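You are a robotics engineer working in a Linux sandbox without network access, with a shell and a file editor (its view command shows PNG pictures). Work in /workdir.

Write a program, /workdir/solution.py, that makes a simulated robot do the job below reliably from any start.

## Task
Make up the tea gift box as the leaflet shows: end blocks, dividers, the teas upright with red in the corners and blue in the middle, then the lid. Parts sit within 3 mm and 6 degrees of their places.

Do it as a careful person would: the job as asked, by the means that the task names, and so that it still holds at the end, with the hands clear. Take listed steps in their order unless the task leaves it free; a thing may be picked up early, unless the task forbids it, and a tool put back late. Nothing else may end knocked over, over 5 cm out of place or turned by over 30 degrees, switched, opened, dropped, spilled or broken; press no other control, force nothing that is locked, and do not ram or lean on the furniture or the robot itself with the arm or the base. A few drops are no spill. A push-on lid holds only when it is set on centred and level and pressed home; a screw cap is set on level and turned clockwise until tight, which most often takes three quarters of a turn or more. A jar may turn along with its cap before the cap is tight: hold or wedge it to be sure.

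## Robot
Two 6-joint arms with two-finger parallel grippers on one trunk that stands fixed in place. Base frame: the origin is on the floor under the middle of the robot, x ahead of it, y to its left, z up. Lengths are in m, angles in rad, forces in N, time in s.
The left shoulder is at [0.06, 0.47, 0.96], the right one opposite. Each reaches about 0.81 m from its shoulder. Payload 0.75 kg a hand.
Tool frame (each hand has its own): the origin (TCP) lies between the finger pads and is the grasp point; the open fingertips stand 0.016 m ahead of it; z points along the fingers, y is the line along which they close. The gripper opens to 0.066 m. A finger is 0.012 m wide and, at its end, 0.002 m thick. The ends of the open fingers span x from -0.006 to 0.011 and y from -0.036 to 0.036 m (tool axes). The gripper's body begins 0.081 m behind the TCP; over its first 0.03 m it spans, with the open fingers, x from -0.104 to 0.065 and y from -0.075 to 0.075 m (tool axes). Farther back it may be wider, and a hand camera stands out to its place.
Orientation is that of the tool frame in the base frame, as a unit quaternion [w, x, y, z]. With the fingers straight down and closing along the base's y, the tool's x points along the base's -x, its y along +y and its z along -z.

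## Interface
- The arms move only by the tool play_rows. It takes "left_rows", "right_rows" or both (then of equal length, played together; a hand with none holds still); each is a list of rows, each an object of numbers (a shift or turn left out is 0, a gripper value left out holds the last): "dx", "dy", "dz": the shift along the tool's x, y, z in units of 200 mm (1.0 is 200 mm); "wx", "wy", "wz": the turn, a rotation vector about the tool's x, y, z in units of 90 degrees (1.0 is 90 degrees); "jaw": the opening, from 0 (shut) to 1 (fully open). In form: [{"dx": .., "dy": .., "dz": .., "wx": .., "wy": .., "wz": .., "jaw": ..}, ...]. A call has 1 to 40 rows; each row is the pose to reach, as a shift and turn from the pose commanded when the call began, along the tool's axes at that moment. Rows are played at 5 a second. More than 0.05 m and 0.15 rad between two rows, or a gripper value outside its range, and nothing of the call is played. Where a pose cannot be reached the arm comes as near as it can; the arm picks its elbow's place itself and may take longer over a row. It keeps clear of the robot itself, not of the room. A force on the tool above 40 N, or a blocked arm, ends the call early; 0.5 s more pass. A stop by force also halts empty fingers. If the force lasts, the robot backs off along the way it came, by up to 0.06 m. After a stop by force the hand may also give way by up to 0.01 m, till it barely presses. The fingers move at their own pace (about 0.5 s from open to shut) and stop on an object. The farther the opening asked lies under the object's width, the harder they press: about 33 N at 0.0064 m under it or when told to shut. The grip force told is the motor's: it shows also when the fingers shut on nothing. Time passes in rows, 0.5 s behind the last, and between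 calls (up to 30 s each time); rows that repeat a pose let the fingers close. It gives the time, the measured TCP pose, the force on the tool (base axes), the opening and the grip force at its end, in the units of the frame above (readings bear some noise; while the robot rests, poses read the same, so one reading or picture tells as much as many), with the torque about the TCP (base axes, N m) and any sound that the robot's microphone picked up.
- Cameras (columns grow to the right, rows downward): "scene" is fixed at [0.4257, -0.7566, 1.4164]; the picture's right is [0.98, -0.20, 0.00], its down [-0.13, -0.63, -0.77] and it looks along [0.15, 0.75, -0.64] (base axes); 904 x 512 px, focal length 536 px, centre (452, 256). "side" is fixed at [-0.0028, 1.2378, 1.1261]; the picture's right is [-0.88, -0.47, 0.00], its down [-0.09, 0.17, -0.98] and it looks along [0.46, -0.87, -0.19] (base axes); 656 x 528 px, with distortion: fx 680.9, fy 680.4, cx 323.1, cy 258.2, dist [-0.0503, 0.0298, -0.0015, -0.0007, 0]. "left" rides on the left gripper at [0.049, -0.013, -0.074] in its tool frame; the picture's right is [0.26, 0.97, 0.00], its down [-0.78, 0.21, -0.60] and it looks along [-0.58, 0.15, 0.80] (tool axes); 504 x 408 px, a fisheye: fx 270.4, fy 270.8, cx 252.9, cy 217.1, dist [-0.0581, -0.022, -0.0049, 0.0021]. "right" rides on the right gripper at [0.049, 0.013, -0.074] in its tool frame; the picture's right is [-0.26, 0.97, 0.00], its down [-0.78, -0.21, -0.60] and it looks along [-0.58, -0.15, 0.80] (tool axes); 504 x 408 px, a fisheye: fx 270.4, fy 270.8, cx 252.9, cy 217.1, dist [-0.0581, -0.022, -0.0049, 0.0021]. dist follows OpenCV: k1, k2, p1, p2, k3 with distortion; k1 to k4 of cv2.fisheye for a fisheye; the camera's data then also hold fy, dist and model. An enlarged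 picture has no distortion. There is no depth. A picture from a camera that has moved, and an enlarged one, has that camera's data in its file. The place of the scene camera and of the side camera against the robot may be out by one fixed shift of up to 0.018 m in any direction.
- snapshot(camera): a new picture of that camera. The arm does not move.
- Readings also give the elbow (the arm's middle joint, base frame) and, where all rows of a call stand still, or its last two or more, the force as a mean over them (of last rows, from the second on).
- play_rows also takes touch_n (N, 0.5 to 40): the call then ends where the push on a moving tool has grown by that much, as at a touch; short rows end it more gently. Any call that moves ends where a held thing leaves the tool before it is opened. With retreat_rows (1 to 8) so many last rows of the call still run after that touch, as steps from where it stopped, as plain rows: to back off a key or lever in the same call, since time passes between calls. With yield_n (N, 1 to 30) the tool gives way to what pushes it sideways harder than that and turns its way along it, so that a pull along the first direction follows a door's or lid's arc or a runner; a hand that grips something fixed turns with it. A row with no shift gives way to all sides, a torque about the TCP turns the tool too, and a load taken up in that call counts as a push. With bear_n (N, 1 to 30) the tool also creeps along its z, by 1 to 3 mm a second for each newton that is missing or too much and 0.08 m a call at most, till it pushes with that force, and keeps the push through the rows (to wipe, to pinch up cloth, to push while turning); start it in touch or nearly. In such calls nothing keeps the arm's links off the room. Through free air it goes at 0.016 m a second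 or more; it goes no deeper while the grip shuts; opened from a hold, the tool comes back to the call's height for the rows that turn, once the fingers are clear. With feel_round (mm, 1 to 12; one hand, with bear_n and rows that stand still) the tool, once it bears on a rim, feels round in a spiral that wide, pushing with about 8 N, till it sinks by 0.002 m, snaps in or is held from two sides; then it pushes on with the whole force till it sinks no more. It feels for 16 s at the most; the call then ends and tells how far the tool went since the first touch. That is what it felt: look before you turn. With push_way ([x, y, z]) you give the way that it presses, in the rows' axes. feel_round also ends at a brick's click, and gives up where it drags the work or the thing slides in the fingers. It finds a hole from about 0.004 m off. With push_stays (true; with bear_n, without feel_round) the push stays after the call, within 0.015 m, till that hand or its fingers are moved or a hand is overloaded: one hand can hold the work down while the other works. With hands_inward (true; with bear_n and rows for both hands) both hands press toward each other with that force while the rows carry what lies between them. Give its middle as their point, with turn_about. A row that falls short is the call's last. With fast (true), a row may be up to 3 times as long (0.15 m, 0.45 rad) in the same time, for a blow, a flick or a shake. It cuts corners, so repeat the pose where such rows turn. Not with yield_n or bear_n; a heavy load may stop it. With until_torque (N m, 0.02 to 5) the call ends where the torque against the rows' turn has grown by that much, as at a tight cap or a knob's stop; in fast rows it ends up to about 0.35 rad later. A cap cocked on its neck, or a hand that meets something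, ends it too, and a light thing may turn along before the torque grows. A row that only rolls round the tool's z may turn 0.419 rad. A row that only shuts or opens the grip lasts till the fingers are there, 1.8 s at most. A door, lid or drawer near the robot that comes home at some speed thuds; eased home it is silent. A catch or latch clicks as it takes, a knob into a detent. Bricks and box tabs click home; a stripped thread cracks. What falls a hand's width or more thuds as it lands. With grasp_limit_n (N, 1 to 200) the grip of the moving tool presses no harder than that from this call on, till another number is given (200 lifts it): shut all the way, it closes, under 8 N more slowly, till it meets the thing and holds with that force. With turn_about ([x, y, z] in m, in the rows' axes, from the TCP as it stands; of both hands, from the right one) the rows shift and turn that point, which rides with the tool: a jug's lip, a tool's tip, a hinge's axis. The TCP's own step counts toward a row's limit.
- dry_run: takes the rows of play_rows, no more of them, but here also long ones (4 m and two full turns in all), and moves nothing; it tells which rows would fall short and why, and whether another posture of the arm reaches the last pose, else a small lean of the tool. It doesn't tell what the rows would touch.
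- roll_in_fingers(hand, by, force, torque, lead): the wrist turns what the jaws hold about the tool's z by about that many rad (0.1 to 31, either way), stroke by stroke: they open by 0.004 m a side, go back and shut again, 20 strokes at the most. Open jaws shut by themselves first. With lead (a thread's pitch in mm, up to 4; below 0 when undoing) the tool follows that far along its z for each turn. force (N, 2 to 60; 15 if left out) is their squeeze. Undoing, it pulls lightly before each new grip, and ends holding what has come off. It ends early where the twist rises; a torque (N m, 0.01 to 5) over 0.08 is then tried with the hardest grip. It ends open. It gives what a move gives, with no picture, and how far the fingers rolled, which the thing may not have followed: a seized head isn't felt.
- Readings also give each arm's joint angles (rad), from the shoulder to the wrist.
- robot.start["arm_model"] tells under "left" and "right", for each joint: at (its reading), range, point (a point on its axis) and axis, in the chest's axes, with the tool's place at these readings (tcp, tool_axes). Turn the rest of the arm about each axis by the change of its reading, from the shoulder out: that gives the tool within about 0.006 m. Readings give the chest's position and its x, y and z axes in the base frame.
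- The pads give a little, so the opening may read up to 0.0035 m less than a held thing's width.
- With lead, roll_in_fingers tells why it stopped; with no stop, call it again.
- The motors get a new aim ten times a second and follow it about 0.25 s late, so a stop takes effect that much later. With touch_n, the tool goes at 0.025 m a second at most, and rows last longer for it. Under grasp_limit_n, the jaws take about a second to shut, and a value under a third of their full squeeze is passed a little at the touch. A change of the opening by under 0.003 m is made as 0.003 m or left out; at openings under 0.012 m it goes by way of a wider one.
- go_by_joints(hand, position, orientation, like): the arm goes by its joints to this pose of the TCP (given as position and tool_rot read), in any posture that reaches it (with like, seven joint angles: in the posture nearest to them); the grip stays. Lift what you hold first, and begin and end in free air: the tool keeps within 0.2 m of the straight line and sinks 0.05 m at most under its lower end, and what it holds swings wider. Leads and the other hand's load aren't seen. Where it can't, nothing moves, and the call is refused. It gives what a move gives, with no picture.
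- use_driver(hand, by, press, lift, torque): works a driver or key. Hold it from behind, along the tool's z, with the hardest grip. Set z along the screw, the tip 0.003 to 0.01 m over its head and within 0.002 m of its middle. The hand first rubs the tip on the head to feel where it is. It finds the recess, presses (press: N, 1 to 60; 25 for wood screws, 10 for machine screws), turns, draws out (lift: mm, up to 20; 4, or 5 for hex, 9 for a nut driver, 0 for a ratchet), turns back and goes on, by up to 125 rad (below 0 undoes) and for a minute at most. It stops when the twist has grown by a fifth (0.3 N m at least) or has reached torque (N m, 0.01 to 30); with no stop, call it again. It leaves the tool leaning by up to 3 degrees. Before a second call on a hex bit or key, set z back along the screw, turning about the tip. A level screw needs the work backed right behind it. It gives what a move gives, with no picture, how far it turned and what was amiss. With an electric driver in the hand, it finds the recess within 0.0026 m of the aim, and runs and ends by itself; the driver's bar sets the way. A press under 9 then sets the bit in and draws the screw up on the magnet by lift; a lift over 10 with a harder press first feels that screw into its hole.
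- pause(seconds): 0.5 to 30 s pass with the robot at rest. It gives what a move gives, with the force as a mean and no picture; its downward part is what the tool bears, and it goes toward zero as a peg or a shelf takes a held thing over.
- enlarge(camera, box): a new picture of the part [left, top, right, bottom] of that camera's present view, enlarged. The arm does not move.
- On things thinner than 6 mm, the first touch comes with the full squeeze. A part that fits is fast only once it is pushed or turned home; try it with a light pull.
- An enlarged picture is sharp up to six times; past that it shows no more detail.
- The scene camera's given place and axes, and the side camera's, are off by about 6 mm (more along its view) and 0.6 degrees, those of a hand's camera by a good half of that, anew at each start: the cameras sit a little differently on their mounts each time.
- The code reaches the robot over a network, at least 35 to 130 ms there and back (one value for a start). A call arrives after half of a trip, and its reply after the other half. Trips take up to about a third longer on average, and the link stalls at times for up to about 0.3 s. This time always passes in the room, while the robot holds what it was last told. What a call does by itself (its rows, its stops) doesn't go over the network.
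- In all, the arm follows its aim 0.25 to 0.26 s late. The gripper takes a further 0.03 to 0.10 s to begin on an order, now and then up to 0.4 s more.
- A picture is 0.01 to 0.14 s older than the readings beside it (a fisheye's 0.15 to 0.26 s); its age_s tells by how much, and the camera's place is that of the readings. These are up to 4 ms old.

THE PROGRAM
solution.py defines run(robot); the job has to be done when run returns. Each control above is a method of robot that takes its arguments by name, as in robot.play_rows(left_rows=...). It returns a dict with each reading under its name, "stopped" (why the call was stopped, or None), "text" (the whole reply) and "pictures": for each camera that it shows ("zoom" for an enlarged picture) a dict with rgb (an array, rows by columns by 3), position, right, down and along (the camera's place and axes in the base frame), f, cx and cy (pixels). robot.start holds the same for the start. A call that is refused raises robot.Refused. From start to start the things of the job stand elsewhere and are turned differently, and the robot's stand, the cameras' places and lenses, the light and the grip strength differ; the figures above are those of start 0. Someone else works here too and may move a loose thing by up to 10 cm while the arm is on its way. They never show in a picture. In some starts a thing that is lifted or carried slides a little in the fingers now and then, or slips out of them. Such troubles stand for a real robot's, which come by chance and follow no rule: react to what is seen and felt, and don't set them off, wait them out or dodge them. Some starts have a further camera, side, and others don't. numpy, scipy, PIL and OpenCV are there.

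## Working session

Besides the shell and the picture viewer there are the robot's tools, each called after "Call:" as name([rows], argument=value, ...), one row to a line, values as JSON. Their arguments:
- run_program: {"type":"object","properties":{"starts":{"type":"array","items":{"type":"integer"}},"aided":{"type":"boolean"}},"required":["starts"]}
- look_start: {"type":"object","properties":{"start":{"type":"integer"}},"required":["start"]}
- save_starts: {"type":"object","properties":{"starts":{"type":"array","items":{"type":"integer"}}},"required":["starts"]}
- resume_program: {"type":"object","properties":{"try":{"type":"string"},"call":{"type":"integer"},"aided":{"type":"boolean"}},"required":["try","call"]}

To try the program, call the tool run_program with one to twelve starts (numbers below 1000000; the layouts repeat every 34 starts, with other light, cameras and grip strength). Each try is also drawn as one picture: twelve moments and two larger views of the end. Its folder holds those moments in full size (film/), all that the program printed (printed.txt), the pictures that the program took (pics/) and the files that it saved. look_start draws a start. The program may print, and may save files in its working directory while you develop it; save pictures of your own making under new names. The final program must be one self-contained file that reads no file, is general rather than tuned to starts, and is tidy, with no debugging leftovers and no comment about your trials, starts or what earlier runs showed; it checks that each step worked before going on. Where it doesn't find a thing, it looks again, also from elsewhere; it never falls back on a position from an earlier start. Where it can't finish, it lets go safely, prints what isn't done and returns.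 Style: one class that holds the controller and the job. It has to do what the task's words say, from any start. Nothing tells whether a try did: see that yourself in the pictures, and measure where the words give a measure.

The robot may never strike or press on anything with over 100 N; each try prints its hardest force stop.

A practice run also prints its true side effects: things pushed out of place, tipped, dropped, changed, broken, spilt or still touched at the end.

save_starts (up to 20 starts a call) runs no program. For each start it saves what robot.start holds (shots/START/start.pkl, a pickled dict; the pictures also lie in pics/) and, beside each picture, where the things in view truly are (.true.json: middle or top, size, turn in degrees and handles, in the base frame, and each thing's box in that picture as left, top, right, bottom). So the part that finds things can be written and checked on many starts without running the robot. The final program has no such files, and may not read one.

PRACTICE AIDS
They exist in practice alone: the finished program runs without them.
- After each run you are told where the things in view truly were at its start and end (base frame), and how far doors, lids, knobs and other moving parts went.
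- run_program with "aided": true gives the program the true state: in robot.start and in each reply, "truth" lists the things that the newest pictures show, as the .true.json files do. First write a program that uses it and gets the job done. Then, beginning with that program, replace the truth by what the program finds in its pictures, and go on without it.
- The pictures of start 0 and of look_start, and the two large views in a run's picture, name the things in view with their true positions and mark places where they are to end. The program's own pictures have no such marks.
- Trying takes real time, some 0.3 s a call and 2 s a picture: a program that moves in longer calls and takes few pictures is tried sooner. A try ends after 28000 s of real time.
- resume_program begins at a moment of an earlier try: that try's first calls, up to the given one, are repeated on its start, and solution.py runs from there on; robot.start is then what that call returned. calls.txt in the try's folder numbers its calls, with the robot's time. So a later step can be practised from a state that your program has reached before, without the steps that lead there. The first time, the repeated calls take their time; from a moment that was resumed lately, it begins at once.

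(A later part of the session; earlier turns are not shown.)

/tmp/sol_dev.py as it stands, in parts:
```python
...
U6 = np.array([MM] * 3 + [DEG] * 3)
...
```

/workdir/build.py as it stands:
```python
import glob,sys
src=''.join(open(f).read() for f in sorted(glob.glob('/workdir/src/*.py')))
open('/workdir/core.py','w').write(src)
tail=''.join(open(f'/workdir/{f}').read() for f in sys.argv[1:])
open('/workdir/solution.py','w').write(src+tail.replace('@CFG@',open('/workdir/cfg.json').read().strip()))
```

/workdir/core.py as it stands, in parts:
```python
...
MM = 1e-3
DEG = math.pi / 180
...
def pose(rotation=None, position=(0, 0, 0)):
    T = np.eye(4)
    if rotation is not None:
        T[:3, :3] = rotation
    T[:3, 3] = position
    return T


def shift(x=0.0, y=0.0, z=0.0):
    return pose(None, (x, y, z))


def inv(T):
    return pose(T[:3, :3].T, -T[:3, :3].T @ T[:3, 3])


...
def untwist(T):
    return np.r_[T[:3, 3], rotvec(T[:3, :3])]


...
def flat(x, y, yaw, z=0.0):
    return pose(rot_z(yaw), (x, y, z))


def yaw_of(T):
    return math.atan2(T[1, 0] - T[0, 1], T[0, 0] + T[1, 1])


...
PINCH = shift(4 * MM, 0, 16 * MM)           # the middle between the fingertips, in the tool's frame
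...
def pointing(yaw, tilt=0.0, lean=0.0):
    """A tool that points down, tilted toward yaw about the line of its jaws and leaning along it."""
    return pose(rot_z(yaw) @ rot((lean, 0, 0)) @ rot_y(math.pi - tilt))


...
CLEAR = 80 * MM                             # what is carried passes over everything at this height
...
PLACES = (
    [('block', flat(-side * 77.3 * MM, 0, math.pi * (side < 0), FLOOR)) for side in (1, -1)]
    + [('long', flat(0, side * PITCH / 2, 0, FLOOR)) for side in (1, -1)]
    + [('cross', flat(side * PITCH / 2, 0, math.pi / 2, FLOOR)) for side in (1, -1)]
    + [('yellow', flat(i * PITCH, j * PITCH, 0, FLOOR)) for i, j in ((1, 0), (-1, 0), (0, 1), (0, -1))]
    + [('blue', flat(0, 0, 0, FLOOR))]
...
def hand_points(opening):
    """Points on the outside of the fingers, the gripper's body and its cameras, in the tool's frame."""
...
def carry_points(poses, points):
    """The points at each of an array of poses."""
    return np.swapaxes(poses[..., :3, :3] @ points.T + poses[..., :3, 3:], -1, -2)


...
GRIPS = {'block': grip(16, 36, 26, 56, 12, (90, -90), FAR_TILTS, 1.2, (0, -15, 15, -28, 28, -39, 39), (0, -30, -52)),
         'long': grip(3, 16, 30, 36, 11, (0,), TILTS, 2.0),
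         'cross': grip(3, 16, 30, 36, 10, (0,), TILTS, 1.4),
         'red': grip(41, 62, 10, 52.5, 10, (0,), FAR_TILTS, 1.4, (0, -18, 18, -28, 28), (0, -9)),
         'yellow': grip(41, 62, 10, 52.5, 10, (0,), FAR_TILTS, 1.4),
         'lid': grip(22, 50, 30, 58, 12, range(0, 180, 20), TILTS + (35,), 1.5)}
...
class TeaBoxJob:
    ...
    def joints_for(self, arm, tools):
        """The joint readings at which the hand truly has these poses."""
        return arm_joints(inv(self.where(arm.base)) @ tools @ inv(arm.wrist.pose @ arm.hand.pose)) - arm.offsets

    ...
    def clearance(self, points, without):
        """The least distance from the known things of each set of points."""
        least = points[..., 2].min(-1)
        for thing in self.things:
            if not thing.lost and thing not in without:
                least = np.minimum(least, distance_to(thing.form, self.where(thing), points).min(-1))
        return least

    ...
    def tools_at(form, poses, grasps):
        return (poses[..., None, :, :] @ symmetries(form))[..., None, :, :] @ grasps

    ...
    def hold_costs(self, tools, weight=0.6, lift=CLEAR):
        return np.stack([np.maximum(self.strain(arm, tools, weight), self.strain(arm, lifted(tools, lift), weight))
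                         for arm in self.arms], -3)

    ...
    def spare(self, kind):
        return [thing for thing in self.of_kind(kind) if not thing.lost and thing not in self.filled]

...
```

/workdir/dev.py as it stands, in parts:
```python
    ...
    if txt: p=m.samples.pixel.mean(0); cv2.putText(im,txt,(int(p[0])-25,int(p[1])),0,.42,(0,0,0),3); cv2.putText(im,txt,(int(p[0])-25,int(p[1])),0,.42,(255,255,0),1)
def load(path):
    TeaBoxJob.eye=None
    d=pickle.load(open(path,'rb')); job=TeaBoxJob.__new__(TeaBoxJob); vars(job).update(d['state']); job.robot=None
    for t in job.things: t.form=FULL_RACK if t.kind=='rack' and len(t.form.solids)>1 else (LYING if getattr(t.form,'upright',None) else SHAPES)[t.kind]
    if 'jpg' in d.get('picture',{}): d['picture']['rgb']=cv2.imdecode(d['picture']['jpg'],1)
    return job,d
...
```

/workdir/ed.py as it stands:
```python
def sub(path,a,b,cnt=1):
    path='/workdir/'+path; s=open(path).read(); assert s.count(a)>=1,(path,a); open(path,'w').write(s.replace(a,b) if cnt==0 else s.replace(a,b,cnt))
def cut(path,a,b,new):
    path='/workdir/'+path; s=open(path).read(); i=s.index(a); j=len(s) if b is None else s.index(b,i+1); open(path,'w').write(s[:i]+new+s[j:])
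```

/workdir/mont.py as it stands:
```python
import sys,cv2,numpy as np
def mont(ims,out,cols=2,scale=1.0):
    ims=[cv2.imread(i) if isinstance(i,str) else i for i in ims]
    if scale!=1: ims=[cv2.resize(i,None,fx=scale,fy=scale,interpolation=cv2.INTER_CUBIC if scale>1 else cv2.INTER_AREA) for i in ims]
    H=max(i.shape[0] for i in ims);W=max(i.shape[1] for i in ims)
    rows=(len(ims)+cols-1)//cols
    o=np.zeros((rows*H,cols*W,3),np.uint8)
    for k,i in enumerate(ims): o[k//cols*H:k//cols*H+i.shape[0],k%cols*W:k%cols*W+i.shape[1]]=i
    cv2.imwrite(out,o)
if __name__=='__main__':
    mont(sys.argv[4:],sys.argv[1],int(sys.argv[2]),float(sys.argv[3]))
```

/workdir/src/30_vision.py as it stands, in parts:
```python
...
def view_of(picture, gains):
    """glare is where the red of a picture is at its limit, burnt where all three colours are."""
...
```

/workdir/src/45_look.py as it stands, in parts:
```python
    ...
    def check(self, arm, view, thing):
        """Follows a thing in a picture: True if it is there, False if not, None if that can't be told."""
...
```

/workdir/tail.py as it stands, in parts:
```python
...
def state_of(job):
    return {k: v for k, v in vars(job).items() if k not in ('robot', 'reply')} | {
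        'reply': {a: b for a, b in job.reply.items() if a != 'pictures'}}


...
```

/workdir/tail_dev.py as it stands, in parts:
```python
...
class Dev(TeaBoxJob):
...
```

View /workdir/v/two.png

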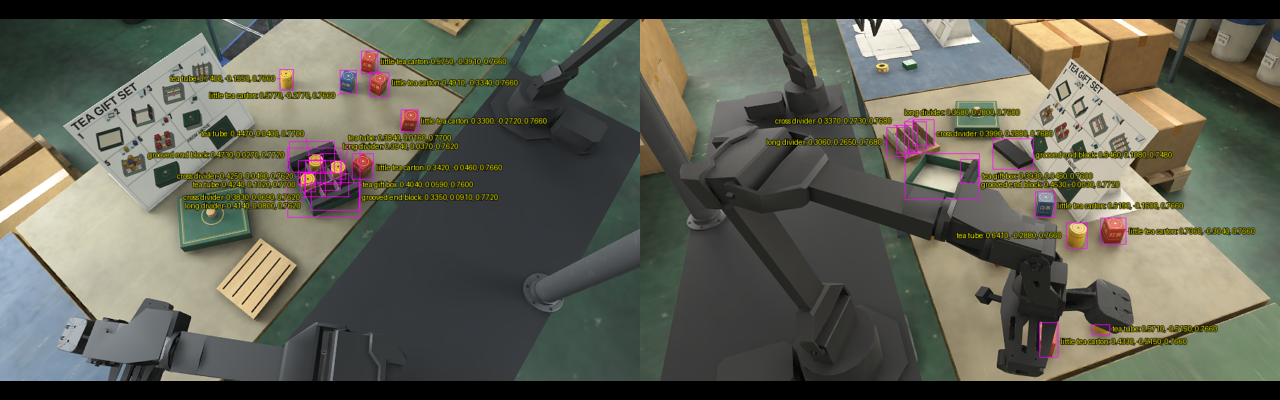

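View /workdir/v/seq.png

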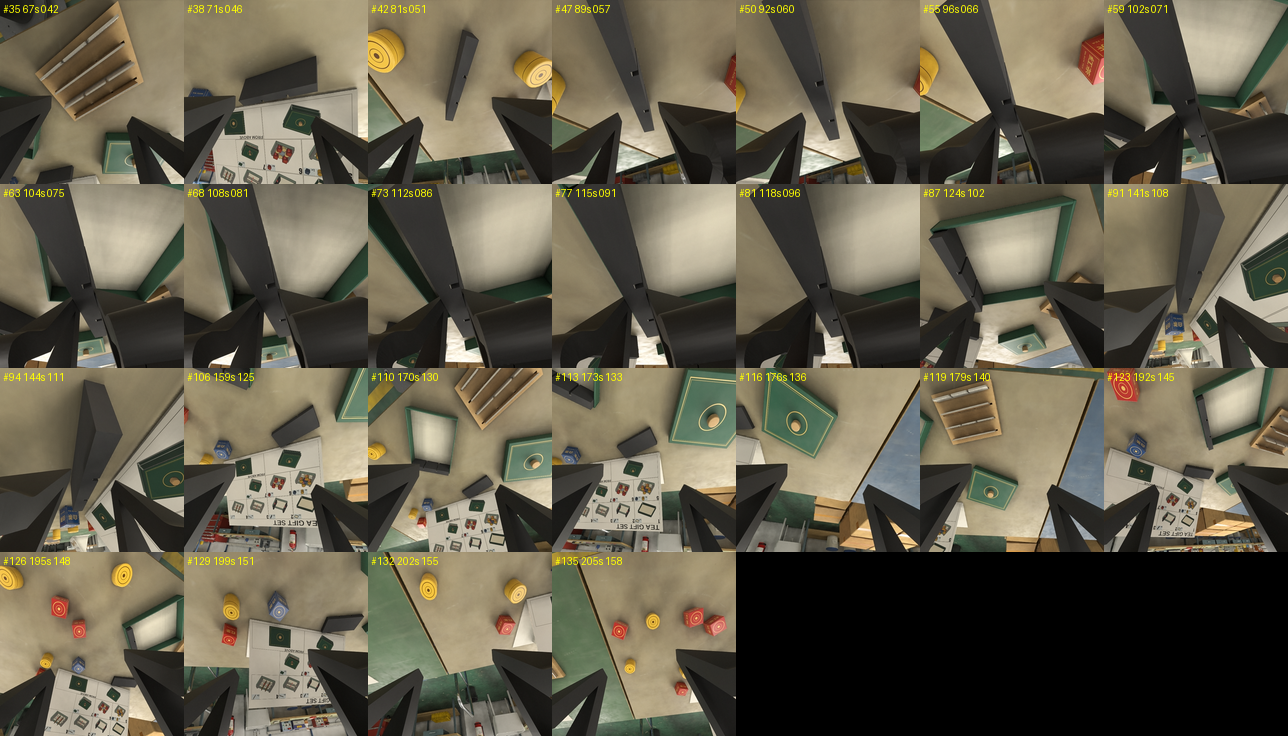

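```bash
cd /workdir && cat tail_dev.py; awk '/MOVE long/{c++} c==1' runs/035_start115/log.txt | cut -c1-190 | sed -n 14,60p
```

```text
CFG = @CFG@


class Dev(TeaBoxJob):
    def say(s, *a):
        print(f"#{s.robot.n} t={s.reply['time']:.0f}", *a, file=open('log.txt', 'a'))

    def photograph(s, arm):
        p = super().photograph(arm)
        s.truth = s.robot.log[-1].get('truth')
        dump(s, f'look{s.robot.n:04d}', picture=p, arm=arm.name)
        return p

    def overview(s, point, radius):
        v = super().overview(point, radius)
        dump(s, f'look{s.robot.n:04d}', picture=s.robot.last['pictures']['zoom'], arm='scene')
        s.robot.notes = ['E:']
        return v

    def check(s, arm, view, thing):
        s.fits = []
        r = super().check(arm, view, thing)
        f = s.fits[-1] if s.fits else None
        if f or r is not None:
          s.robot.notes.append(f"{thing.kind[:3]}{ {True: '', False: '!NO', None: '?'}[r]}" + (f"({f.support:.2f},{f.cover:.1f},{f.share:.0f}){'*' * (len(s.fits) - 1)}" if f else ''))
        s.fits = []
        return r

    def fit_thing(s, *a, **k):
        f = super().fit_thing(*a, **k)
        getattr(s, 'fits', []).append(f)
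        return f

    def follow(s, arm, *a, **k):
        if s.robot.notes:
            s.say('   eye', ' '.join(s.robot.notes), s.held_text(arm))
        s.robot.notes = []
        r = super().follow(arm, *a, **k)
        s.say('   look', arm.name[0], ' '.join(s.robot.notes), s.held_text(arm))
        s.robot.notes = []
        return r

    def held_text(s, arm):
        for t in s.things:
            if t.parent is arm.hand:
                seat = getattr(s, 'seat', None)
                base = s.where(s.box) @ s.seat_of(t.kind, seat) if seat is not None else np.eye(4)
                return f'| in hand {untwist(inv(s.grasp @ PINCH) @ inv(t.pose) @ PINCH) / U6}' + (f' seat {untwist(inv(base) @ s.where(t)) / U6}' if seat is not None else '')
        return ''

    def play(s, arm, path, learn=0.35, opening=None):
        free = learn
        q0, lag = arm.q.copy(), arm.lag.copy()
        try:
            super().play(arm, path, learn, opening)
        finally:
            s.robot.moves.append(dict(n=s.robot.n, arm=arm.name, q0=q0, path=path, q=arm.q.copy(), cmd=arm_joints(arm.command), lag=lag, free=free))
            off = arm_pose(arm.q)[0] @ PINCH
            off = (off[:3, 3] - (arm_pose(path[-1])[0] @ PINCH)[:3, 3]) / MM
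            s.say('   move', arm.name[0], len(path), f'L{learn}', 'miss', off, 'F', s.reply[arm.name + '_ft_force'], s.reply.get('sound') or '')

    def set_jaws(s, arm, opening, **k):
        super().set_jaws(arm, opening, **k)
        s.say('   jaws', arm.name[0], f'{opening * 1e3:.0f} -> {arm.opening * 1e3:.1f}', s.reply[arm.name + '_grip_force'])

    def carry_out(s, m):
        if m.cost < 1e3:
            s.say('MOVE', m.thing.kind, m.arm.name, 'place', m.place if not m.thing.form.upright else 'UP' if m.target[2, 0] > .7 else 'TURN', f'cost {m.cost:.1f} tilt {math.acos(-m.grasp[2, 2]) / DEG:.0f}', s.where(m.thing)[:2, 3])
            s.grasp, s.seat = m.grasp, m.target if m.place is not None else None
        super().carry_out(m)

    def deliver(s):
        m = s.move
        if m.tries: s.say('NOTE again', m.tries)
        done = sum(map(bool, s.filled))
        if done in CFG.get('topple', []) and m.place is not None and done not in s.robot.toppled:
            s.robot.toppled.append(done)
            s.topple(m)
        super().deliver()
        s.say('DONE', m.thing.kind, untwist(inv(m.target) @ m.thing.pose) / U6 if m.place is not None else m.thing.pose[:2, 3])

    def topple(s, m):
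        arm, thing = m.arm, m.thing
        spots = s.free_spots(thing)
        tools = np.concatenate([spots @ pose(rot_y(a * DEG)) @ inv(thing.pose) for a in (62, -62)])
        pts = s.outer_points(arm)
        tools[:, 2, 3] += 10 * MM - carry_points(tools, pts)[..., 2].min(1)
        cost = s.hold_costs(tools[None], 0.3)[s.arms.index(arm), 0] + 60 * (s.clearance(carry_points(tools, pts), [thing]) < 8 * MM)
        cost += 60 * (carry_points(tools, pts)[..., 0].min(1) < 0.24) + 60 * (np.linalg.norm(tools[:, :2, 3] - (0.06, 0.47 * arm.side), axis=1) > 0.6)
        tool = tools[np.argmin(cost + s.rng.uniform(0, 12, len(cost)))]
        s.say('NOTE topple', thing.kind, tool[:3, 3], cost.min())
        s.hover(arm, tool)
        s.glide(arm, tool)
        s.set_jaws(arm, JAW_SPAN)
        raise Setback('toppled on purpose')

    def recover(s):
        import sys
        s.say('SETBACK', sys.exc_info()[1])
        super().recover()

    def survey(s, arm, aims):
        s.say('SURVEY' if s.bench is None else 'NOTE survey', arm.name, len(aims), [t.kind for t in s.things if t.lost] if s.bench is not None else '')
        super().survey(arm, aims)

    def view_box(s, arm, *a):
        r = super().view_box(arm, *a)
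        s.say('VIEW', ' | '.join(f'{t.kind[:3]} {np.round(untwist(inv(turned_like(PLACES[i][1], t.pose, t.form.repeats)) @ t.pose) / U6, 1)}' for i, t in enumerate(s.filled) if t))
        if s.truth:
            tr = s.truth['things'] if isinstance(s.truth, dict) else s.truth
            box = [t for t in tr if t['name'] == 'tea gift box']
            if box:
                B = flat(*box[0]['centre'][:2], box[0]['yaw'] * DEG, .74)
                B = turned_like(B, s.box.pose, 2)
                out = []
                for t in tr:
                    p = apply(inv(B), t['centre']) / MM
                    if np.abs(p[:2]).max() < 90 and t is not box[0]:
                        out.append(f"{t['name'][:6]} {np.round(p, 1)} y{wrap(t['yaw'] - yaw_of(B) / DEG, 90):.0f} t{t['tilt']}")
                s.say('TRUE', ' | '.join(out))
        return r

    def true_up(s, *a):
        s.say('NOTE true up')
        super().true_up(*a)

    def pass_gate(s, arm, thing, gate, *a):
        n = s.robot.n
        r = super().pass_gate(arm, thing, gate, *a)
        s.say('GATE', thing.kind, f'{gate.level * 1e3:.0f}', 'ok' if r else 'BLOCKED', f'calls {s.robot.n - n}')
        return r

    def sink(s, arm, thing, seat, height):
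        r = super().sink(arm, thing, seat, height)
        s.say('SINK', thing.kind, f'{height * 1e3:.0f}', 'ok' if r else 'BLOCKED')
        return r

    def trim(s, arm, thing, target, height):
        n, a = s.robot.n, (s.in_box(thing) - target)[:2, 3] / MM
        super().trim(arm, thing, target, height)
        s.say('TRIM', thing.kind, s.robot.n - n, a, (s.in_box(thing) - target)[:3, 3] / MM)

    def fit_lid(s, *a):
        r = super().fit_lid(*a)
        s.say('GATE lid', 'ok' if r else 'BLOCKED')
        return r

    def snug(s, index):
        s.say('SNUG', index)
        super().snug(index)

    def drag(s, site):
        s.say('DRAG', s.box.pose[:2, 3], yaw_of(s.box.pose) / DEG, '->', site[:2, 3], yaw_of(site) / DEG)
        super().drag(site)
        s.say('DRAGGED', untwist(inv(site) @ s.box.pose) / U6)

    def side_evidence(s, arm, view, thing):
        e = super().side_evidence(arm, view, thing)
        s.say('SIDE', thing.kind, thing.pose[:2, 3], f'{yaw_of(thing.pose) / DEG:.0f} evidence {e:.1f}')
        return e

    def step(s):
        dump(s, f'step{s.robot.n:04d}')
        s.say('STEP', sum(t is not None for t in s.filled))
        super().step()


def run(robot):
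    spy = Spy(robot)
    spy.moves, spy.notes, spy.toppled = [], [], []
    if CFG.get('resume'):
        d = pickle.load(open('/workdir/runs/' + CFG['resume'], 'rb'))
        job = Dev.__new__(Dev)
        vars(job).update(d['state'])
        job.robot, spy.n = spy, d['n']
        job.robot.start = robot.start
        for t in job.things:
            t.form = FULL_RACK if t.kind == 'rack' and len(t.form.solids) > 1 else (LYING if getattr(t.form, 'upright', None) else SHAPES)[t.kind]
    else:
        job = Dev(spy)
    try:
        job.do_job()
    except Exception:
        traceback.print_exc(file=__import__('sys').stdout)
    finally:
        dump(job, 'end')
        pickle.dump(dict(log=spy.log, moves=spy.moves), open('log.pkl', 'wb'))
#206 t=285    eye E: box(0.96,1.0,9) blo(1.00,1.0,5) blo(0.95,1.0,9) lon(0.98,1.0,8) | in hand [ 0.59 -0.    0.15  0.3   0.22  0.18] seat [-0.02  0.84 71.76  0.01 -4.61  0.  ]
#206 t=285    look l lon(0.91,1.0,4) box(0.88,1.0,7) blo(1.00,0.9,1) blo(0.97,1.0,6) | in hand [0.62 0.   0.06 0.26 0.23 0.18] seat [-0.31  0.42 71.36 -0.19 -4.75  0.15]
#207 t=286    move l 1 L0.35 miss [-1.3   1.11 -1.78] F [10.0, -7.2, -6.3] 
#208 t=287    move l 1 L0.6 miss [-0.86  0.49 -1.1 ] F [1.7, -2.2, 3.6] 
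#209 t=296    move l 40 L0 miss [ 0.37  1.77 -2.67] F [3.4, -2.9, 3.1] 
#212 t=297    eye E: box(0.96,1.0,9) blo(1.00,1.0,5) blo(0.96,0.9,9) lon(0.99,1.0,8) | in hand [ 1.11  0.    0.36  0.49 -0.04  0.11] seat [-0.15  2.72 55.08  0.57 -4.36  0.69]
#212 t=297    look l lon(0.94,1.0,4) box(0.92,1.0,6) blo(0.97,0.9,5) | in hand [ 0.69 -0.04 -0.57  0.18  0.01  0.2 ] seat [-0.32  1.49 54.23  0.08 -4.47  0.87]
#212 t=297 GATE long 67 ok calls 10
#213 t=298    move l 1 L0.35 miss [ 1.55 -0.07  1.02] F [11.8, -9.7, -5.7] 
#216 t=299    eye E: box(0.97,1.0,9) blo(0.99,1.0,5) blo(0.95,1.0,9) lon(0.99,1.0,8) | in hand [ 0.66 -0.03 -0.48  0.33  0.01  0.19] seat [ 0.02  1.25 59.71  0.18 -5.02  0.06]
#216 t=299    look l lon(0.93,1.0,4) box(0.87,1.0,6) blo(0.99,1.0,5) | in hand [ 0.71 -0.03 -0.49  0.24 -0.04  0.2 ] seat [-0.19  1.02 59.49  0.16 -5.07  0.2 ]
#217 t=308    move l 40 L0 miss [-0.78  0.67 -3.2 ] F [3.6, -3.1, 3.7] 
#220 t=310    eye E: box(0.95,1.0,7)* blo(0.99,1.0,5) blo(0.96,1.0,9) lon(0.99,1.0,7) | in hand [ 2.29 -0.03  0.11  0.42 -0.5   0.12] seat [-0.46  0.64 42.03  0.12 -4.43 -0.66]
#220 t=310    look l lon(0.93,1.0,4) box(0.92,1.0,5) blo(0.94,0.9,4) | in hand [ 0.68 -0.01 -0.17  0.32  0.15  0.12] seat [-0.58  0.17 41.65 -0.05 -4.78 -0.26]
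#220 t=310 GATE long 54 ok calls 8
#221 t=312    move l 4 L0 miss [-0.89 -0.35 -1.26] F [-11.7, 10.2, 0.9] 
#224 t=313    eye E: box(0.96,1.0,10) blo(1.00,1.0,5) blo(0.96,0.9,9) lon(0.99,1.0,6) | in hand [0.75 0.01 0.04 0.39 0.05 0.09] seat [-0.12  0.06 27.54 -0.    0.06  0.01]
#224 t=313    look l lon(0.97,1.0,3) box(0.93,0.9,5) blo(0.92,0.9,4) | in hand [ 0.62  0.   -0.21  0.37 -0.2   0.1 ] seat [-0.13 -0.32 27.3  -0.21 -0.02  0.  ]
#225 t=315    move l 4 L0 miss [-0.01  1.23 -1.09] F [2.7, -2.7, 4.5] 
#228 t=316    eye E: box(0.94,1.0,10) blo(1.00,1.0,4) blo(0.96,1.0,8) lon(0.99,1.0,5) | in hand [ 0.33 -0.01 -0.27  0.41 -0.05  0.1 ] seat [-0.87  1.38 12.54  0.27 -0.06  0.29]
#228 t=316    look l lon(0.97,1.0,3) box(0.95,1.0,4) blo(0.91,0.9,3) | in hand [ 0.68 -0.02 -0.49  0.36 -0.21  0.11] seat [-1.09  1.09 12.46  0.21 -0.13  0.3 ]
#229 t=318    move l 3 L0 miss [ 0.08 -0.25 -0.32] F [-12.7, 8.6, 3.6] 
#232 t=319    eye E: box(0.94,1.0,9) blo(1.00,1.0,4) blo(0.95,1.0,8) lon(0.97,1.0,5) | in hand [ 0.85 -0.03 -0.56  0.38  0.16  0.1 ] seat [ 1.91 -0.1   0.09 -0.15 -0.33  0.31]
#232 t=319    look l lon(0.91,1.0,3) box(0.96,1.0,3) blo(0.99,0.9,2) | in hand [ 0.75 -0.03 -0.6   0.33  0.03  0.1 ] seat [ 1.64 -0.4  -0.31 -0.25 -0.12 -0.06]
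#232 t=319 SINK long 5 ok
#233 t=321    jaws l 16 -> 15.9 0.1
#234 t=322    move l 1 L0.35 miss [ 0.72 -0.67  1.62] F [-0.6, 1.2, -7.4] 
#235 t=323    move l 1 L0.35 miss [ 0.15 -0.3   0.83] F [0.7, 0.2, -7.9] 
#236 t=324    move l 4 L0.2 miss [ 0.11 -0.    1.85] F [0.1, 0.0, -7.7] 
#239 t=326    eye E: box(0.95,1.0,11) blo(1.00,1.0,5) blo(0.95,1.0,9) lon(0.96,1.0,7) 
#239 t=326    look l box(0.95,1.0,7) blo(0.97,1.0,10) blo(0.92,1.0,8) lon(0.95,1.0,7) 
#239 t=326 VIEW blo [-0.3 -0.4  0.7  0.   0.1  0.2] | blo [-0.1 -0.2  0.1 -0.1 -0.5  0.2] | lon [ 1.6 -0.2  0.2  0.1 -0.3  0.4]
#239 t=326 DONE long [ 1.57 -0.21  0.22  0.1  -0.34  0.36]
#239 t=326 STEP 3
```

```bash
cd /workdir && cat > t_tip.py <<'E'
"""how far the blocks lean in the scene pictures taken while a long divider is held"""
from dev import *
import re
TIP=np.array([36*MM,0,8*MM,0,-1,0])
for d in sorted([d for p in sys.argv[1:] for d in glob.glob(f'runs/{p}*')],key=lambda s:int(s.split('start')[1])):
    L=[l for l in open(d+'/log.txt') if re.search(r'(GATE|SINK) long',l)]
    out=[]
    for l in L:
        n=int(l.split()[0][1:]); f=f'{d}/st/look{n-1:04d}.pkl'
        if not os.path.exists(f): continue
        job,dd=load(f)
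        if dd['arm']!='scene': continue
        job.rng=np.random.default_rng(0); view=view_of(dd['picture'],job.eye.gains)
        job.check(job.eye,view,job.box); a=[]
        for i in (0,1):
            b=job.filled[i]; job.cov[b.at,b.at]+=np.outer(TIP,TIP)*(6*DEG)**2
            r=job.check(job.eye,view,b)
            a.append(f"{-untwist(inv(PLACES[i][1])@b.pose)[4]/DEG:.0f}" if r else '?')
        w=l.split(); out.append(f"{w[2][0]}{w[4]}{'+' if w[5]=='ok' else 'X'}({','.join(a)})")
    print(d[5:],' '.join(out),flush=True)
E
python t_tip.py 035 & python t_tip.py 033 > /tmp/tip33.txt; wait; cat /tmp/tip33.txt
```

```text
035_start109 G67+(0,0) G54+(0,0) S5+(-0,0) G67+(1,0) G54+(2,0) S5+(0,0)
035_start110 G67X(0,0) G67+(-0,0) G54+(3,0) S5+(1,0) G67+(1,0) G54X(3,0) G54+(5,0) S5+(3,0)
035_start111 G67+(1,1) G54+(0,3) S5+(0,1) G67X(0,1) G67X(-0,1) G67X(0,0) G67X(0,2) G67X(0,1) G67X(-0,1) G67+(0,1) G54+(0,3) S5+(?,2)
035_start112 G67+(1,1) G54+(1,3) S5+(1,0) G67+(2,1) G54+(1,2) S5+(1,1)
035_start113 G67+(-0,0) G54+(1,1) S5+(-0,1) G67X(0,0) G67X(0,0) G67+(0,0) G54+(-0,1) S5+(-0,0)
035_start114 G67+(?,?) G54+(?,?) S5+(?,?) G67+(?,?) G54+(?,?) S5+(?,?)
035_start115 G67+(-0,0) G54+(0,2) S5+(0,0) G67+(-0,1) G54X(-0,2) G54X(-0,0) G54+(-0,5) S5+(-0,0)
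035_start116 G67X(0,-1) G67+(0,-1) G54+(3,-1) S5+(0,-1) G67X(1,-0) G67+(1,-1) G54+(2,-0) S5+(0,-1)
035_start117 G67X(-0,0) G67X(-1,-0) G67+(-0,0) G54+(0,1) S5+(1,-0) G67X(0,-0) G67+(0,-0) G54+(3,-0) S5+(-3,0)
035_start118 G67X(0,0) G67+(-0,0) G54X(4,0) G54+(2,0) S5+(3,0) G67+(-0,0) G54+(0,0) S5+(-1,1)
035_start119 G67+(?,?) G54+(?,?) S5+(?,?) G67X(?,?) G67X(?,?) G67X(?,?) G67+(?,?) G54+(?,?) S5+(?,?)
035_start120 G67+(1,0) G54+(-0,2) S5+(1,-0) G67+(1,0) G54+(0,1) S5+(0,?)
033_start97 G67+(1,?) G54+(4,?) S5+(2,5) G67X(1,1) G67X(-0,0) G67X(0,1) G67+(0,0) G54X(5,0) G54+(0,1) S5+(1,0)
033_start98 G67X(?,-0) G67+(?,-0) G54+(?,0) S5+(?,0) G67+(?,0) G54X(?,0) G54+(?,0) S5+(?,0)
033_start99 G67+(0,1) G54+(0,5) S5+(0,-1) G67X(?,2) G67X(?,2) G67+(?,0) G54+(?,-1) S5+(-0,-0)
033_start100 G67X(-1,-0) G67+(-1,-0) G54+(-0,-0) S5+(-1,-0) G67+(-0,-0) G54+(3,-0) S5+(-0,-0)
033_start101 G67X(3,-0) G67+(-1,0) G54+(2,-0) S5+(-0,-0) G67+(3,-0) G54X(5,-0) G54+(3,-0) S5+(2,4)
033_start102 G67+(?,1) G54+(?,1) S5+(?,0) G67+(?,-1) G54X(?,5) G54X(?,5) G54+(?,5) S5+(?,2)
033_start103 G67X(0,-0) G67X(0,-1) G67+(1,2) G54+(2,3) S5+(0,0) G67+(0,2) G54+(0,1) S5+(-0,2)
033_start104 G67X(3,0) G67X(1,0) G67+(-3,-0) G54+(1,-3) S5+(0,1) G67X(1,0) G67+(1,0) G54+(5,0) S5+(2,0)
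033_start105 G67+(-1,-0) G54+(3,-0) S5+(-0,-0) G67X(2,-0) G67+(2,-0) G54+(5,-0) S5+(1,-0)
033_start106 G67+(-0,0) G54+(3,0) S5+(-0,-0) G67+(1,-0) G54+(1,-0) S5+(-0,0)
033_start107 G67X(0,-0) G67X(0,3) G67+(0,0) G54+(0,0) S5+(0,0) G67+(0,2) G54+(0,-0) S5+(0,1)
033_start108 G67+(2,1) G54+(0,3) S5+(-0,?) G67+(1,2) G54+(2,5) S5+(-1,0)
```

```bash
cd /workdir && sed -i 's/    for p,b in zip(m.samples.pixel,m.borne):.*/    pass/' dev.py && python build.py tail.py tail_dev.py && cat ov.sh lg.sh
```

```text
#!/bin/bash
# ov.sh RUNNO : one line per move, only what went wrong in full
for d in $(ls -d runs/$1_start* | sort -t t -k3 -n); do echo "== ${d#runs/} $(tail -1 $d/log.txt | cut -d' ' -f1,2) $(grep -c DONE $d/log.txt) done $(tail -1 $d/printed.txt | cut -c1-60)"
grep "MOVE\|GATE\|SETB\|SINK\|SNUG\|DRAG \|STOPPED\|NOTE" $d/log.txt | sed -E 's/ +/ /g; s/ t=[0-9]+//; s/ calls [0-9]+//; s/GATE [a-z]+/G/; s/SINK [a-z]+/S/; s/ cost.*tilt ([0-9]+).*/ t\1/; s/DRAG .*/DRAG/; s/MOVE ([a-z]{3})[a-z]* ([lr])[a-z]* place /M \1 \2/; s/BLOCKED/X/; s/STOPPED.*/STOP/; s/SETBACK (the )?/!/; s/ where it should be//; s/stopped in row.*left the tool.*/SLIP/' | awk '/ M |DRAG|SNUG/{if(s!="")fl(); s=$0; bad=0; next} {if($NF!="ok")bad=1; $1=""; s=s " |" $0} function fl(){ if(bad){printf "\n  %s\n", s} else {split(s,a," "); printf " %s", (a[2]=="M"? (a[4]~/None/?"stage-":"") a[3] : a[2])} } END{fl(); print ""}' | grep -v '^$' | cut -c1-260
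done
#!/bin/bash
# lg.sh RUN from to [m]: compact log between two call numbers
awk -v a=$2 -v b=$3 '{n=substr($1,2)+0} n>=a && n<=b' runs/$1/log.txt | ( [ "$4" = m ] && cat || grep -v " move " ) | sed -E 's/ t=[0-9]+ +/ /; s/\([0-9.]+,[0-9.]+,[0-9]+\)//g; s/ +/ /g; s/\[ /[/g; s/([0-9]\.[0-9])[0-9]/\1/g; s/in hand/H/; s/seat/S/' | cut -c1-${W:-200}
```

Call:
run_program(starts=[130,131,132,133])

```text
start 130: the program ran to its end; ended at 1084 s after 1009 calls; force stops 0; side effects: none; picture: runs/038_start130/film.png
truly, at the start (base frame, m): tea gift box middle [0.49, 0.12, 0.76], turned -90.0 degrees; grooved end block middle [0.635, 0.039, 0.768], turned 176.0 degrees; grooved end block middle [0.493, -0.11, 0.768], turned 26.0 degrees; long divider middle [0.309, 0.386, 0.768], turned -88.0 degrees; cross divider middle [0.341, 0.387, 0.768], turned -88.0 degrees; long divider middle [0.373, 0.388, 0.768], turned -88.0 degrees; cross divider middle [0.405, 0.39, 0.768], turned -88.0 degrees; little tea carton middle [0.575, -0.391, 0.766], turned -160.0 degrees; tea tube middle [0.314, 0.026, 0.766], turned -141.0 degrees; little tea carton middle [0.33, -0.272, 0.766], turned -146.0 degrees; tea tube middle [0.602, -0.126, 0.766], turned -15.0 degrees; little tea carton middle [0.577, -0.277, 0.766], turned 19.0 degrees; tea tube middle [0.358, -0.141, 0.766], turned -159.0 degrees; little tea carton middle [0.342, -0.046, 0.766], turned 171.0 degrees; tea tube middle [0.696, -0.193, 0.766], turned 137.0 degrees; little tea carton middle [0.491, -0.334, 0.766], turned -88.0 degrees
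truly, at the end (base frame, m): tea gift box middle [0.417, -0.019, 0.76], turned -105.0 degrees; grooved end block middle [0.438, 0.056, 0.772], turned 74.0 degrees; grooved end block middle [0.398, -0.094, 0.772], turned -105.0 degrees; long divider middle [0.395, -0.013, 0.762], turned -105.0 degrees; cross divider middle [0.423, 0.004, 0.762], turned 165.0 degrees; long divider middle [0.44, -0.025, 0.762], turned -105.0 degrees; cross divider middle [0.412, -0.042, 0.762], turned 164.0 degrees; little tea carton middle [0.384, 0.04, 0.77], turned -105.0 degrees; tea tube middle [0.372, -0.006, 0.77], turned -155.0 degrees; little tea carton middle [0.45, -0.076, 0.77], turned -105.0 degrees; tea tube middle [0.463, -0.031, 0.77], turned 8.0 degrees; little tea carton middle [0.419, -0.018, 0.77], turned 75.0 degrees; tea tube middle [0.405, -0.065, 0.77], turned -121.0 degrees; little tea carton middle [0.475, 0.013, 0.77], turned 165.0 degrees; tea tube middle [0.428, 0.025, 0.77], turned 166.0 degrees; little tea carton middle [0.361, -0.052, 0.77], turned -15.0 degrees
Setback: the yellow has moved
The gift box is made up.

start 131: the program ran to its end; ended at 1042 s after 952 calls; force stops 0; side effects: none; picture: runs/038_start131/film.png
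truly, at the start (base frame, m): tea gift box middle [0.39, 0.046, 0.76], turned -40.0 degrees; grooved end block middle [0.621, 0.049, 0.768], turned -180.0 degrees; grooved end block middle [0.638, -0.421, 0.768], turned -115.0 degrees; long divider middle [0.306, 0.265, 0.768], turned -76.0 degrees; cross divider middle [0.337, 0.273, 0.768], turned -76.0 degrees; long divider middle [0.368, 0.28, 0.768], turned -76.0 degrees; cross divider middle [0.399, 0.288, 0.768], turned -76.0 degrees; little tea carton middle [0.44, -0.276, 0.766], turned -172.0 degrees; tea tube middle [0.571, -0.515, 0.766], turned -100.0 degrees; little tea carton middle [0.433, -0.515, 0.766], turned 57.0 degrees; tea tube middle [0.426, -0.405, 0.766], turned 153.0 degrees; little tea carton middle [0.619, -0.16, 0.766], turned 156.0 degrees; tea tube middle [0.641, -0.288, 0.766], turned 167.0 degrees; little tea carton middle [0.476, -0.204, 0.766], turned 26.0 degrees; tea tube middle [0.314, -0.145, 0.766], turned -100.0 degrees; little tea carton middle [0.736, -0.304, 0.766], turned -109.0 degrees
truly, at the end (base frame, m): tea gift box middle [0.376, -0.013, 0.76], turned -4.0 degrees; grooved end block middle [0.299, -0.009, 0.772], turned 177.0 degrees; grooved end block middle [0.452, -0.018, 0.772], turned -4.0 degrees; long divider middle [0.377, 0.01, 0.762], turned -4.0 degrees; cross divider middle [0.352, -0.012, 0.762], turned -94.0 degrees; long divider middle [0.374, -0.037, 0.762], turned -3.0 degrees; cross divider middle [0.399, -0.015, 0.762], turned -94.0 degrees; little tea carton middle [0.326, -0.057, 0.77], turned 176.0 degrees; tea tube middle [0.378, 0.034, 0.77], turned -33.0 degrees; little tea carton middle [0.332, 0.036, 0.77], turned 87.0 degrees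; tea tube middle [0.328, -0.011, 0.77], turned 144.0 degrees; little tea carton middle [0.374, -0.014, 0.77], turned 176.0 degrees; tea tube middle [0.423, -0.015, 0.77], turned 165.0 degrees; little tea carton middle [0.418, -0.063, 0.77], turned -4.0 degrees; tea tube middle [0.373, -0.06, 0.77], turned -103.0 degrees; little tea carton middle [0.426, 0.031, 0.77], turned -94.0 degrees
Setback: the yellow is not seen where it should be
The gift box is made up.

start 132: the program ran to its end; ended at 909 s after 910 calls; force stops 0; side effects: none; picture: runs/038_start132/film.png
truly, at the start (base frame, m): tea gift box middle [0.407, 0.007, 0.76], turned 78.0 degrees; grooved end block middle [0.586, 0.059, 0.768], turned 89.0 degrees; grooved end block middle [0.413, -0.159, 0.768], turned 101.0 degrees; long divider middle [0.31, 0.288, 0.768], turned -95.0 degrees; cross divider middle [0.342, 0.285, 0.768], turned -95.0 degrees; long divider middle [0.373, 0.282, 0.768], turned -95.0 degrees; cross divider middle [0.405, 0.279, 0.768], turned -95.0 degrees; little tea carton middle [0.453, -0.226, 0.766], turned -58.0 degrees; tea tube middle [0.361, -0.281, 0.766], turned -90.0 degrees; little tea carton middle [0.482, -0.384, 0.766], turned -155.0 degrees; tea tube middle [0.478, -0.498, 0.766], turned -115.0 degrees; little tea carton middle [0.641, -0.121, 0.766], turned 105.0 degrees; tea tube middle [0.544, -0.057, 0.766], turned -23.0 degrees; little tea carton middle [0.533, -0.287, 0.766], turned 33.0 degrees; tea tube middle [0.524, -0.177, 0.766], turned 83.0 degrees; little tea carton middle [0.342, -0.397, 0.766], turned 144.0 degrees
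truly, at the end (base frame, m): tea gift box middle [0.384, -0.005, 0.76], turned 74.0 degrees; grooved end block middle [0.404, 0.069, 0.772], turned 75.0 degrees; grooved end block middle [0.363, -0.08, 0.772], turned -106.0 degrees; long divider middle [0.407, -0.011, 0.762], turned -105.0 degrees; cross divider middle [0.39, 0.017, 0.762], turned -15.0 degrees; long divider middle [0.361, 0.001, 0.762], turned -105.0 degrees; cross divider middle [0.378, -0.027, 0.762], turned -15.0 degrees; little tea carton middle [0.351, 0.052, 0.77], turned -15.0 degrees; tea tube middle [0.372, -0.05, 0.77], turned -59.0 degrees; little tea carton middle [0.326, -0.04, 0.77], turned -106.0 degrees; tea tube middle [0.338, 0.007, 0.77], turned -63.0 degrees; little tea carton middle [0.384, -0.005, 0.77], turned 164.0 degrees; tea tube middle [0.398, 0.041, 0.77], turned -22.0 degrees; little tea carton middle [0.418, -0.061, 0.77], turned 74.0 degrees; tea tube middle [0.429, -0.018, 0.77], turned 92.0 degrees; little tea carton middle [0.442, 0.027, 0.77], turned 75.0 degrees
The gift box is made up.

start 133: the program ran to its end; ended at 1099 s after 1016 calls; force stops 0; side effects: none; picture: runs/038_start133/film.png
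truly, at the start (base frame, m): tea gift box middle [0.561, 0.018, 0.76], turned -89.0 degrees; grooved end block middle [0.7, 0.144, 0.768], turned -175.0 degrees; grooved end block middle [0.569, -0.224, 0.768], turned -96.0 degrees; long divider middle [0.348, 0.291, 0.768], turned -79.0 degrees; cross divider middle [0.379, 0.297, 0.768], turned -79.0 degrees; long divider middle [0.411, 0.303, 0.768], turned -79.0 degrees; cross divider middle [0.442, 0.309, 0.768], turned -79.0 degrees; little tea carton middle [0.375, -0.44, 0.766], turned 77.0 degrees; tea tube middle [0.627, -0.164, 0.766], turned 47.0 degrees; little tea carton middle [0.529, -0.301, 0.766], turned 89.0 degrees; tea tube middle [0.581, -0.477, 0.766], turned -32.0 degrees; little tea carton middle [0.365, -0.162, 0.766], turned 105.0 degrees; tea tube middle [0.527, -0.12, 0.766], turned -130.0 degrees; little tea carton middle [0.362, 0.036, 0.766], turned -144.0 degrees; tea tube middle [0.774, -0.352, 0.766], turned 162.0 degrees; little tea carton middle [0.662, -0.479, 0.766], turned -171.0 degrees
truly, at the end (base frame, m): tea gift box middle [0.434, -0.019, 0.76], turned 34.0 degrees; grooved end block middle [0.37, -0.062, 0.772], turned -146.0 degrees; grooved end block middle [0.498, 0.025, 0.772], turned 34.0 degrees; long divider middle [0.447, -0.038, 0.762], turned 34.0 degrees; cross divider middle [0.453, -0.006, 0.762], turned -55.0 degrees; long divider middle [0.42, 0.0, 0.762], turned 34.0 degrees; cross divider middle [0.414, -0.032, 0.762], turned -56.0 degrees; little tea carton middle [0.421, -0.083, 0.77], turned 124.0 degrees; tea tube middle [0.406, 0.02, 0.77], turned 66.0 degrees; little tea carton middle [0.368, -0.006, 0.77], turned 125.0 degrees; tea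 tube middle [0.395, -0.046, 0.77], turned 8.0 degrees; little tea carton middle [0.433, -0.019, 0.77], turned 125.0 degrees; tea tube middle [0.46, -0.059, 0.77], turned -126.0 degrees; little tea carton middle [0.499, -0.032, 0.77], turned -59.0 degrees; tea tube middle [0.473, 0.007, 0.77], turned 106.0 degrees; little tea carton middle [0.446, 0.047, 0.77], turned -146.0 degrees
The gift box is made up.
```

```bash
cd /workdir && ./ov.sh 038; grep -n "STEP\|SETB\|MOVE yel" runs/038_start130/log.txt | sed -n 8,24p | cut -c1-110; cat > t_far.py <<'E'
from dev import *
f=sorted(glob.glob('runs/038_start130/st/step*.pkl'))
for x in f:
    job,_=load(x)
    if sum(map(bool,job.filled))==9: break
job.rng=np.random.default_rng(0)
print('leaflet',job.leaflet.pose[:3,3],yaw_of(job.leaflet.pose)/DEG,'bench',job.bench)
t=job.spare('yellow')[0]; print([ (s.pose[:2,3]) for s in job.spare('yellow')])
t.pose=flat(0.74,-0.155,0); g=GRIPS['yellow']
tools=job.tools_at(t.form,t.pose,g.tools)
h=job.hold_costs(tools); room=job.clearance(carry_points(tools,hand_points(g.opening)),[t])
print(h.shape)
for k in range(16):
    if h[1,k].min()<60: print(k*22.5,np.round(h[1,k,-4:],1),np.round(room[k,-4:]/MM,1))
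E
python t_far.py
```

```text
== 038_start130 #1009 t=1084 19 done The gift box is made up.
 stage-blo DRAG blo DRAG stage-blo blo
  #217 M lon l3 t14 | G 67 ok | G 54 X | G 54 ok | S 5 ok
 SNUG
  #292 M lon l2 t14 | G 67 X | G 67 ok | G 54 ok | S 5 ok
 DRAG cro cro stage-red DRAG
  #511 M yel r7 t7 | !yellow has moved
 yel yel yel yel blu red red red red lid
== 038_start131 #952 t=1042 17 done The gift box is made up.
 blo stage-blo blo
  #154 M lon l2 t7 | G 67 X | G 67 X | G 67 ok | G 54 ok | S 5 ok
  #230 M lon l3 t7 | G 67 X | G 67 ok | G 54 X | G 54 ok | S 5 ok
 cro cro DRAG yel yel
  #518 M yel r8 t21 | G 60 ok | G 40 ok | !yellow is not seen | NOTE again 1 | G 60 ok | G 40 ok | S 5 ok
  #604 M yel r6 t21 | G 60 ok | G 40 X | G 40 ok | S 5 ok
 blu red red red red lid
== 038_start132 #910 t=909 16 done The gift box is made up.
 blo blo DRAG
  #148 M lon l2 t7 | G 67 X | G 67 ok | G 54 ok | S 5 ok
 lon cro cro DRAG yel yel yel yel
  #592 M blu r10 t35 | G 60 ok | G 40 X | G 40 X | G 40 X | G 40 ok | S 25 ok
 red red red red lid
== 038_start133 #1016 t=1098 20 done The gift box is made up.
 stage-yel DRAG blo stage-blo blo DRAG lon
  #269 M lon l2 t21 | G 67 X | G 67 ok | G 54 ok | S 5 ok
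 DRAG cro
  #398 M cro l5 t14 | G 40 X | G 40 ok | G 22 ok | S 5 ok
 stage-red DRAG yel yel yel stage-yel yel
  #722 M blu r10 t14 | G 60 ok | G 40 X | G 40 ok | S 17 ok
 red red red red lid
435:#470 t=576 STEP 6
472:#511 t=638 MOVE yellow right place 7 cost 0.2 tilt 7 [ 0.35 -0.14]
476:#515 t=656 SETBACK the yellow has moved
477:#515 t=656 STEP 6
481:#518 t=659 MOVE yellow right place 7 cost 0.2 tilt 7 [ 0.29 -0.15]
531:#572 t=708 STEP 7
532:#572 t=708 MOVE yellow right place 8 cost 0.4 tilt 14 [0.31 0.03]
576:#620 t=745 STEP 8
577:#620 t=745 MOVE yellow right place 9 cost 1.7 tilt 28 [ 0.6  -0.13]
625:#672 t=786 STEP 9
626:#672 t=786 MOVE yellow right place 6 cost 3.2 tilt 35 [ 0.69 -0.19]
675:#725 t=828 STEP 10
717:#769 t=863 STEP 11
761:#815 t=902 STEP 12
810:#867 t=945 STEP 13
852:#911 t=981 STEP 14
901:#963 t=1025 STEP 15Traceback (most recent call last):
  File "/workdir/t_far.py", line 4, in <module>
    job,_=load(x)
          ~~~~^^^
  File "/workdir/dev.py", line 20, in load
    d=pickle.load(open(path,'rb')); job=TeaBoxJob.__new__(TeaBoxJob); vars(job).update(d['state']); job.robot=None
AttributeError: Can't get attribute 'Refused' on <module '__main__' from '/workdir/t_far.py'>
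```

```bash
cd /workdir && python - <<'E'
from ed import *
sub('tail.py',"if k not in ('robot', 'reply')","if k not in ('robot', 'reply', 'troubles')")
sub('tail_dev.py',"        job.robot.start = robot.start\n","        job.robot.start, job.troubles = robot.start, (Setback, robot.Refused)\n")
sub('tail_dev.py',"        job = Dev(spy)\n","        job = Dev(spy)\n        job.troubles = (Setback, robot.Refused)\n")
sub('dev.py',"def load(path):\n","class Refused(Exception): pass\nsys.modules['__main__'].Refused=Refused\ndef load(path):\n")
sub('dev.py',"job.robot=None\n","job.robot=None; job.troubles=(Setback,)\n")
E
python t_far.py
```

```text
leaflet [0.71 0.24 0.  ] -1.4864050234885786 bench [[ 0.28 -0.42]
 [ 0.88  0.47]]
[array([ 0.69, -0.19])]
(2, 16, 11)
```

```bash
cd /workdir && cat >> t_far.py <<'E'
arm=job.arms[1]
yaw=math.atan2(-0.155+0.47,0.68)
for tilt in (42,49,56,63,70,77):
  for lift in (0,CLEAR):
    T=shift(0.74,-0.155,0.0425+lift)@pointing(yaw,tilt*DEG)@inv(PINCH)
    print(tilt,lift,job.joints_for(arm,T),job.clearance(carry_points(T[None],hand_points(g.opening)),[t])/MM)
print(arm.offsets, untwist(inv(arm.shoulder)@arm.base.pose)/U6, job.stand.pose[2,3])
E
python t_far.py
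```

```text
leaflet [0.71 0.24 0.  ] -1.4864050234885786 bench [[ 0.28 -0.42]
 [ 0.88  0.47]]
[array([ 0.69, -0.19])]
(2, 16, 11)
42 0 [ 0.42  1.39  0.2   0.03  0.83 -0.02] [39.09]
42 0.08 [ 0.42  1.27  0.2   0.03  0.96 -0.02] [90.12]
49 0 [ 0.42  1.26  0.54  0.03  0.51 -0.03] [38.65]
49 0.08 [ 0.42  1.13  0.53  0.03  0.65 -0.03] [77.41]
56 0 [ 0.42  1.19  0.77  0.04  0.24 -0.04] [37.24]
56 0.08 [ 0.42  1.04  0.79  0.03  0.36 -0.03] [70.17]
63 0 [ 0.42  1.17  0.89  2.58  0.02 -2.58] [24.5]
63 0.08 [ 0.42  1.    0.94  0.06  0.13 -0.06] [64.11]
70 0 [ 0.42  1.18  0.95  3.14  0.22 -3.14] [12.03]
70 0.08 [ 0.42  1.    1.03  3.12  0.12 -3.12] [51.79]
77 0 [ 0.42  1.21  0.98  3.15  0.41 -3.15] [0.01]
77 0.08 [ 0.42  1.02  1.08  3.15  0.31 -3.15] [55.3]
[ 0.01  0.01 -0.01 -0.02 -0.02  0.03] [-1.6  -2.45  0.48  0.   -0.01  0.04] -0.7379587053158564
```

```bash
cd /workdir && python - <<'E'
import pickle,glob
d=pickle.load(open(sorted(glob.glob('shots/*/start.pkl'))[0],'rb'))
a=d['arm_model']['right']
print([j['range'] for j in a['joints']] if 'joints' in a else a)
E
./ov.sh 035 | grep "M cro\|==\|M lid" | cut -c1-200
```

```text
{'at': [0.8957, 0.22148, 0.0, 1.43326, 0.00157, 1.50116, 0.89099], 'range': [[-3.05433, 3.05433], [-1.81514, 1.22173], [0.0, 0.0], [0.03491, 3.10669], [-3.05433, 3.05433], [-1.8326, 2.19911], [-3.05433, 3.05433]], 'point': [[0.06, -0.47, -0.0481], [0.06, -0.47, 0.0], [0.06, -0.47, 0.0], [0.1375, -0.3732, 0.2796], [0.262, -0.2176, 0.2628], [0.3243, -0.1398, 0.2544], [0.3232, -0.1409, 0.1497]], 'axis': [[0.0, 0.0, 1.0], [-0.7807, 0.6249, 0.0], [0.0, 0.0, 0.0], [-0.7807, 0.6249, 0.0], [0.6227, 0.7779, -0.0839], [-0.7806, 0.625, 0.0016], [-0.0103, -0.0102, -0.9999]], 'slides': [False, False, False, False, False, False, False], 'tcp': [0.3223, -0.1418, 0.0547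], 'tool_axes': [[-0.9999, -0.0039, 0.0095], [-0.004, 0.9999, -0.0102], [-0.0095, -0.0102, -0.9999]]}
== 035_start109 #984 t=1018 16 done The gift box is made up.
  #306 M cro l5 t21 | G 40 ok | G 22 X | G 22 ok | S 5 ok
== 035_start110 #1008 t=1041 18 done The gift box is made up.
== 035_start111 #954 t=983 16 done The gift box is made up.
== 035_start112 #966 t=1054 17 done The gift box is made up.
== 035_start113 #944 t=985 17 done The gift box is made up.
== 035_start114 #963 t=1054 19 done The gift box is made up.
== 035_start115 #996 t=1144 18 done The gift box is made up.
== 035_start116 #992 t=1066 19 done The gift box is made up.
== 035_start117 #963 t=1067 18 done The gift box is made up.
== 035_start118 #927 t=992 17 done The gift box is made up.
  #300 M cro l5 t0 | G 40 ok | G 22 ok | S 5 X | !cross does not go in | NOTE again 1 | G 40 ok | G 22 ok | S 5 ok
== 035_start119 #943 t=993 16 done The gift box is made up.
== 035_start120 #921 t=938 18 done The gift box is made up.
```

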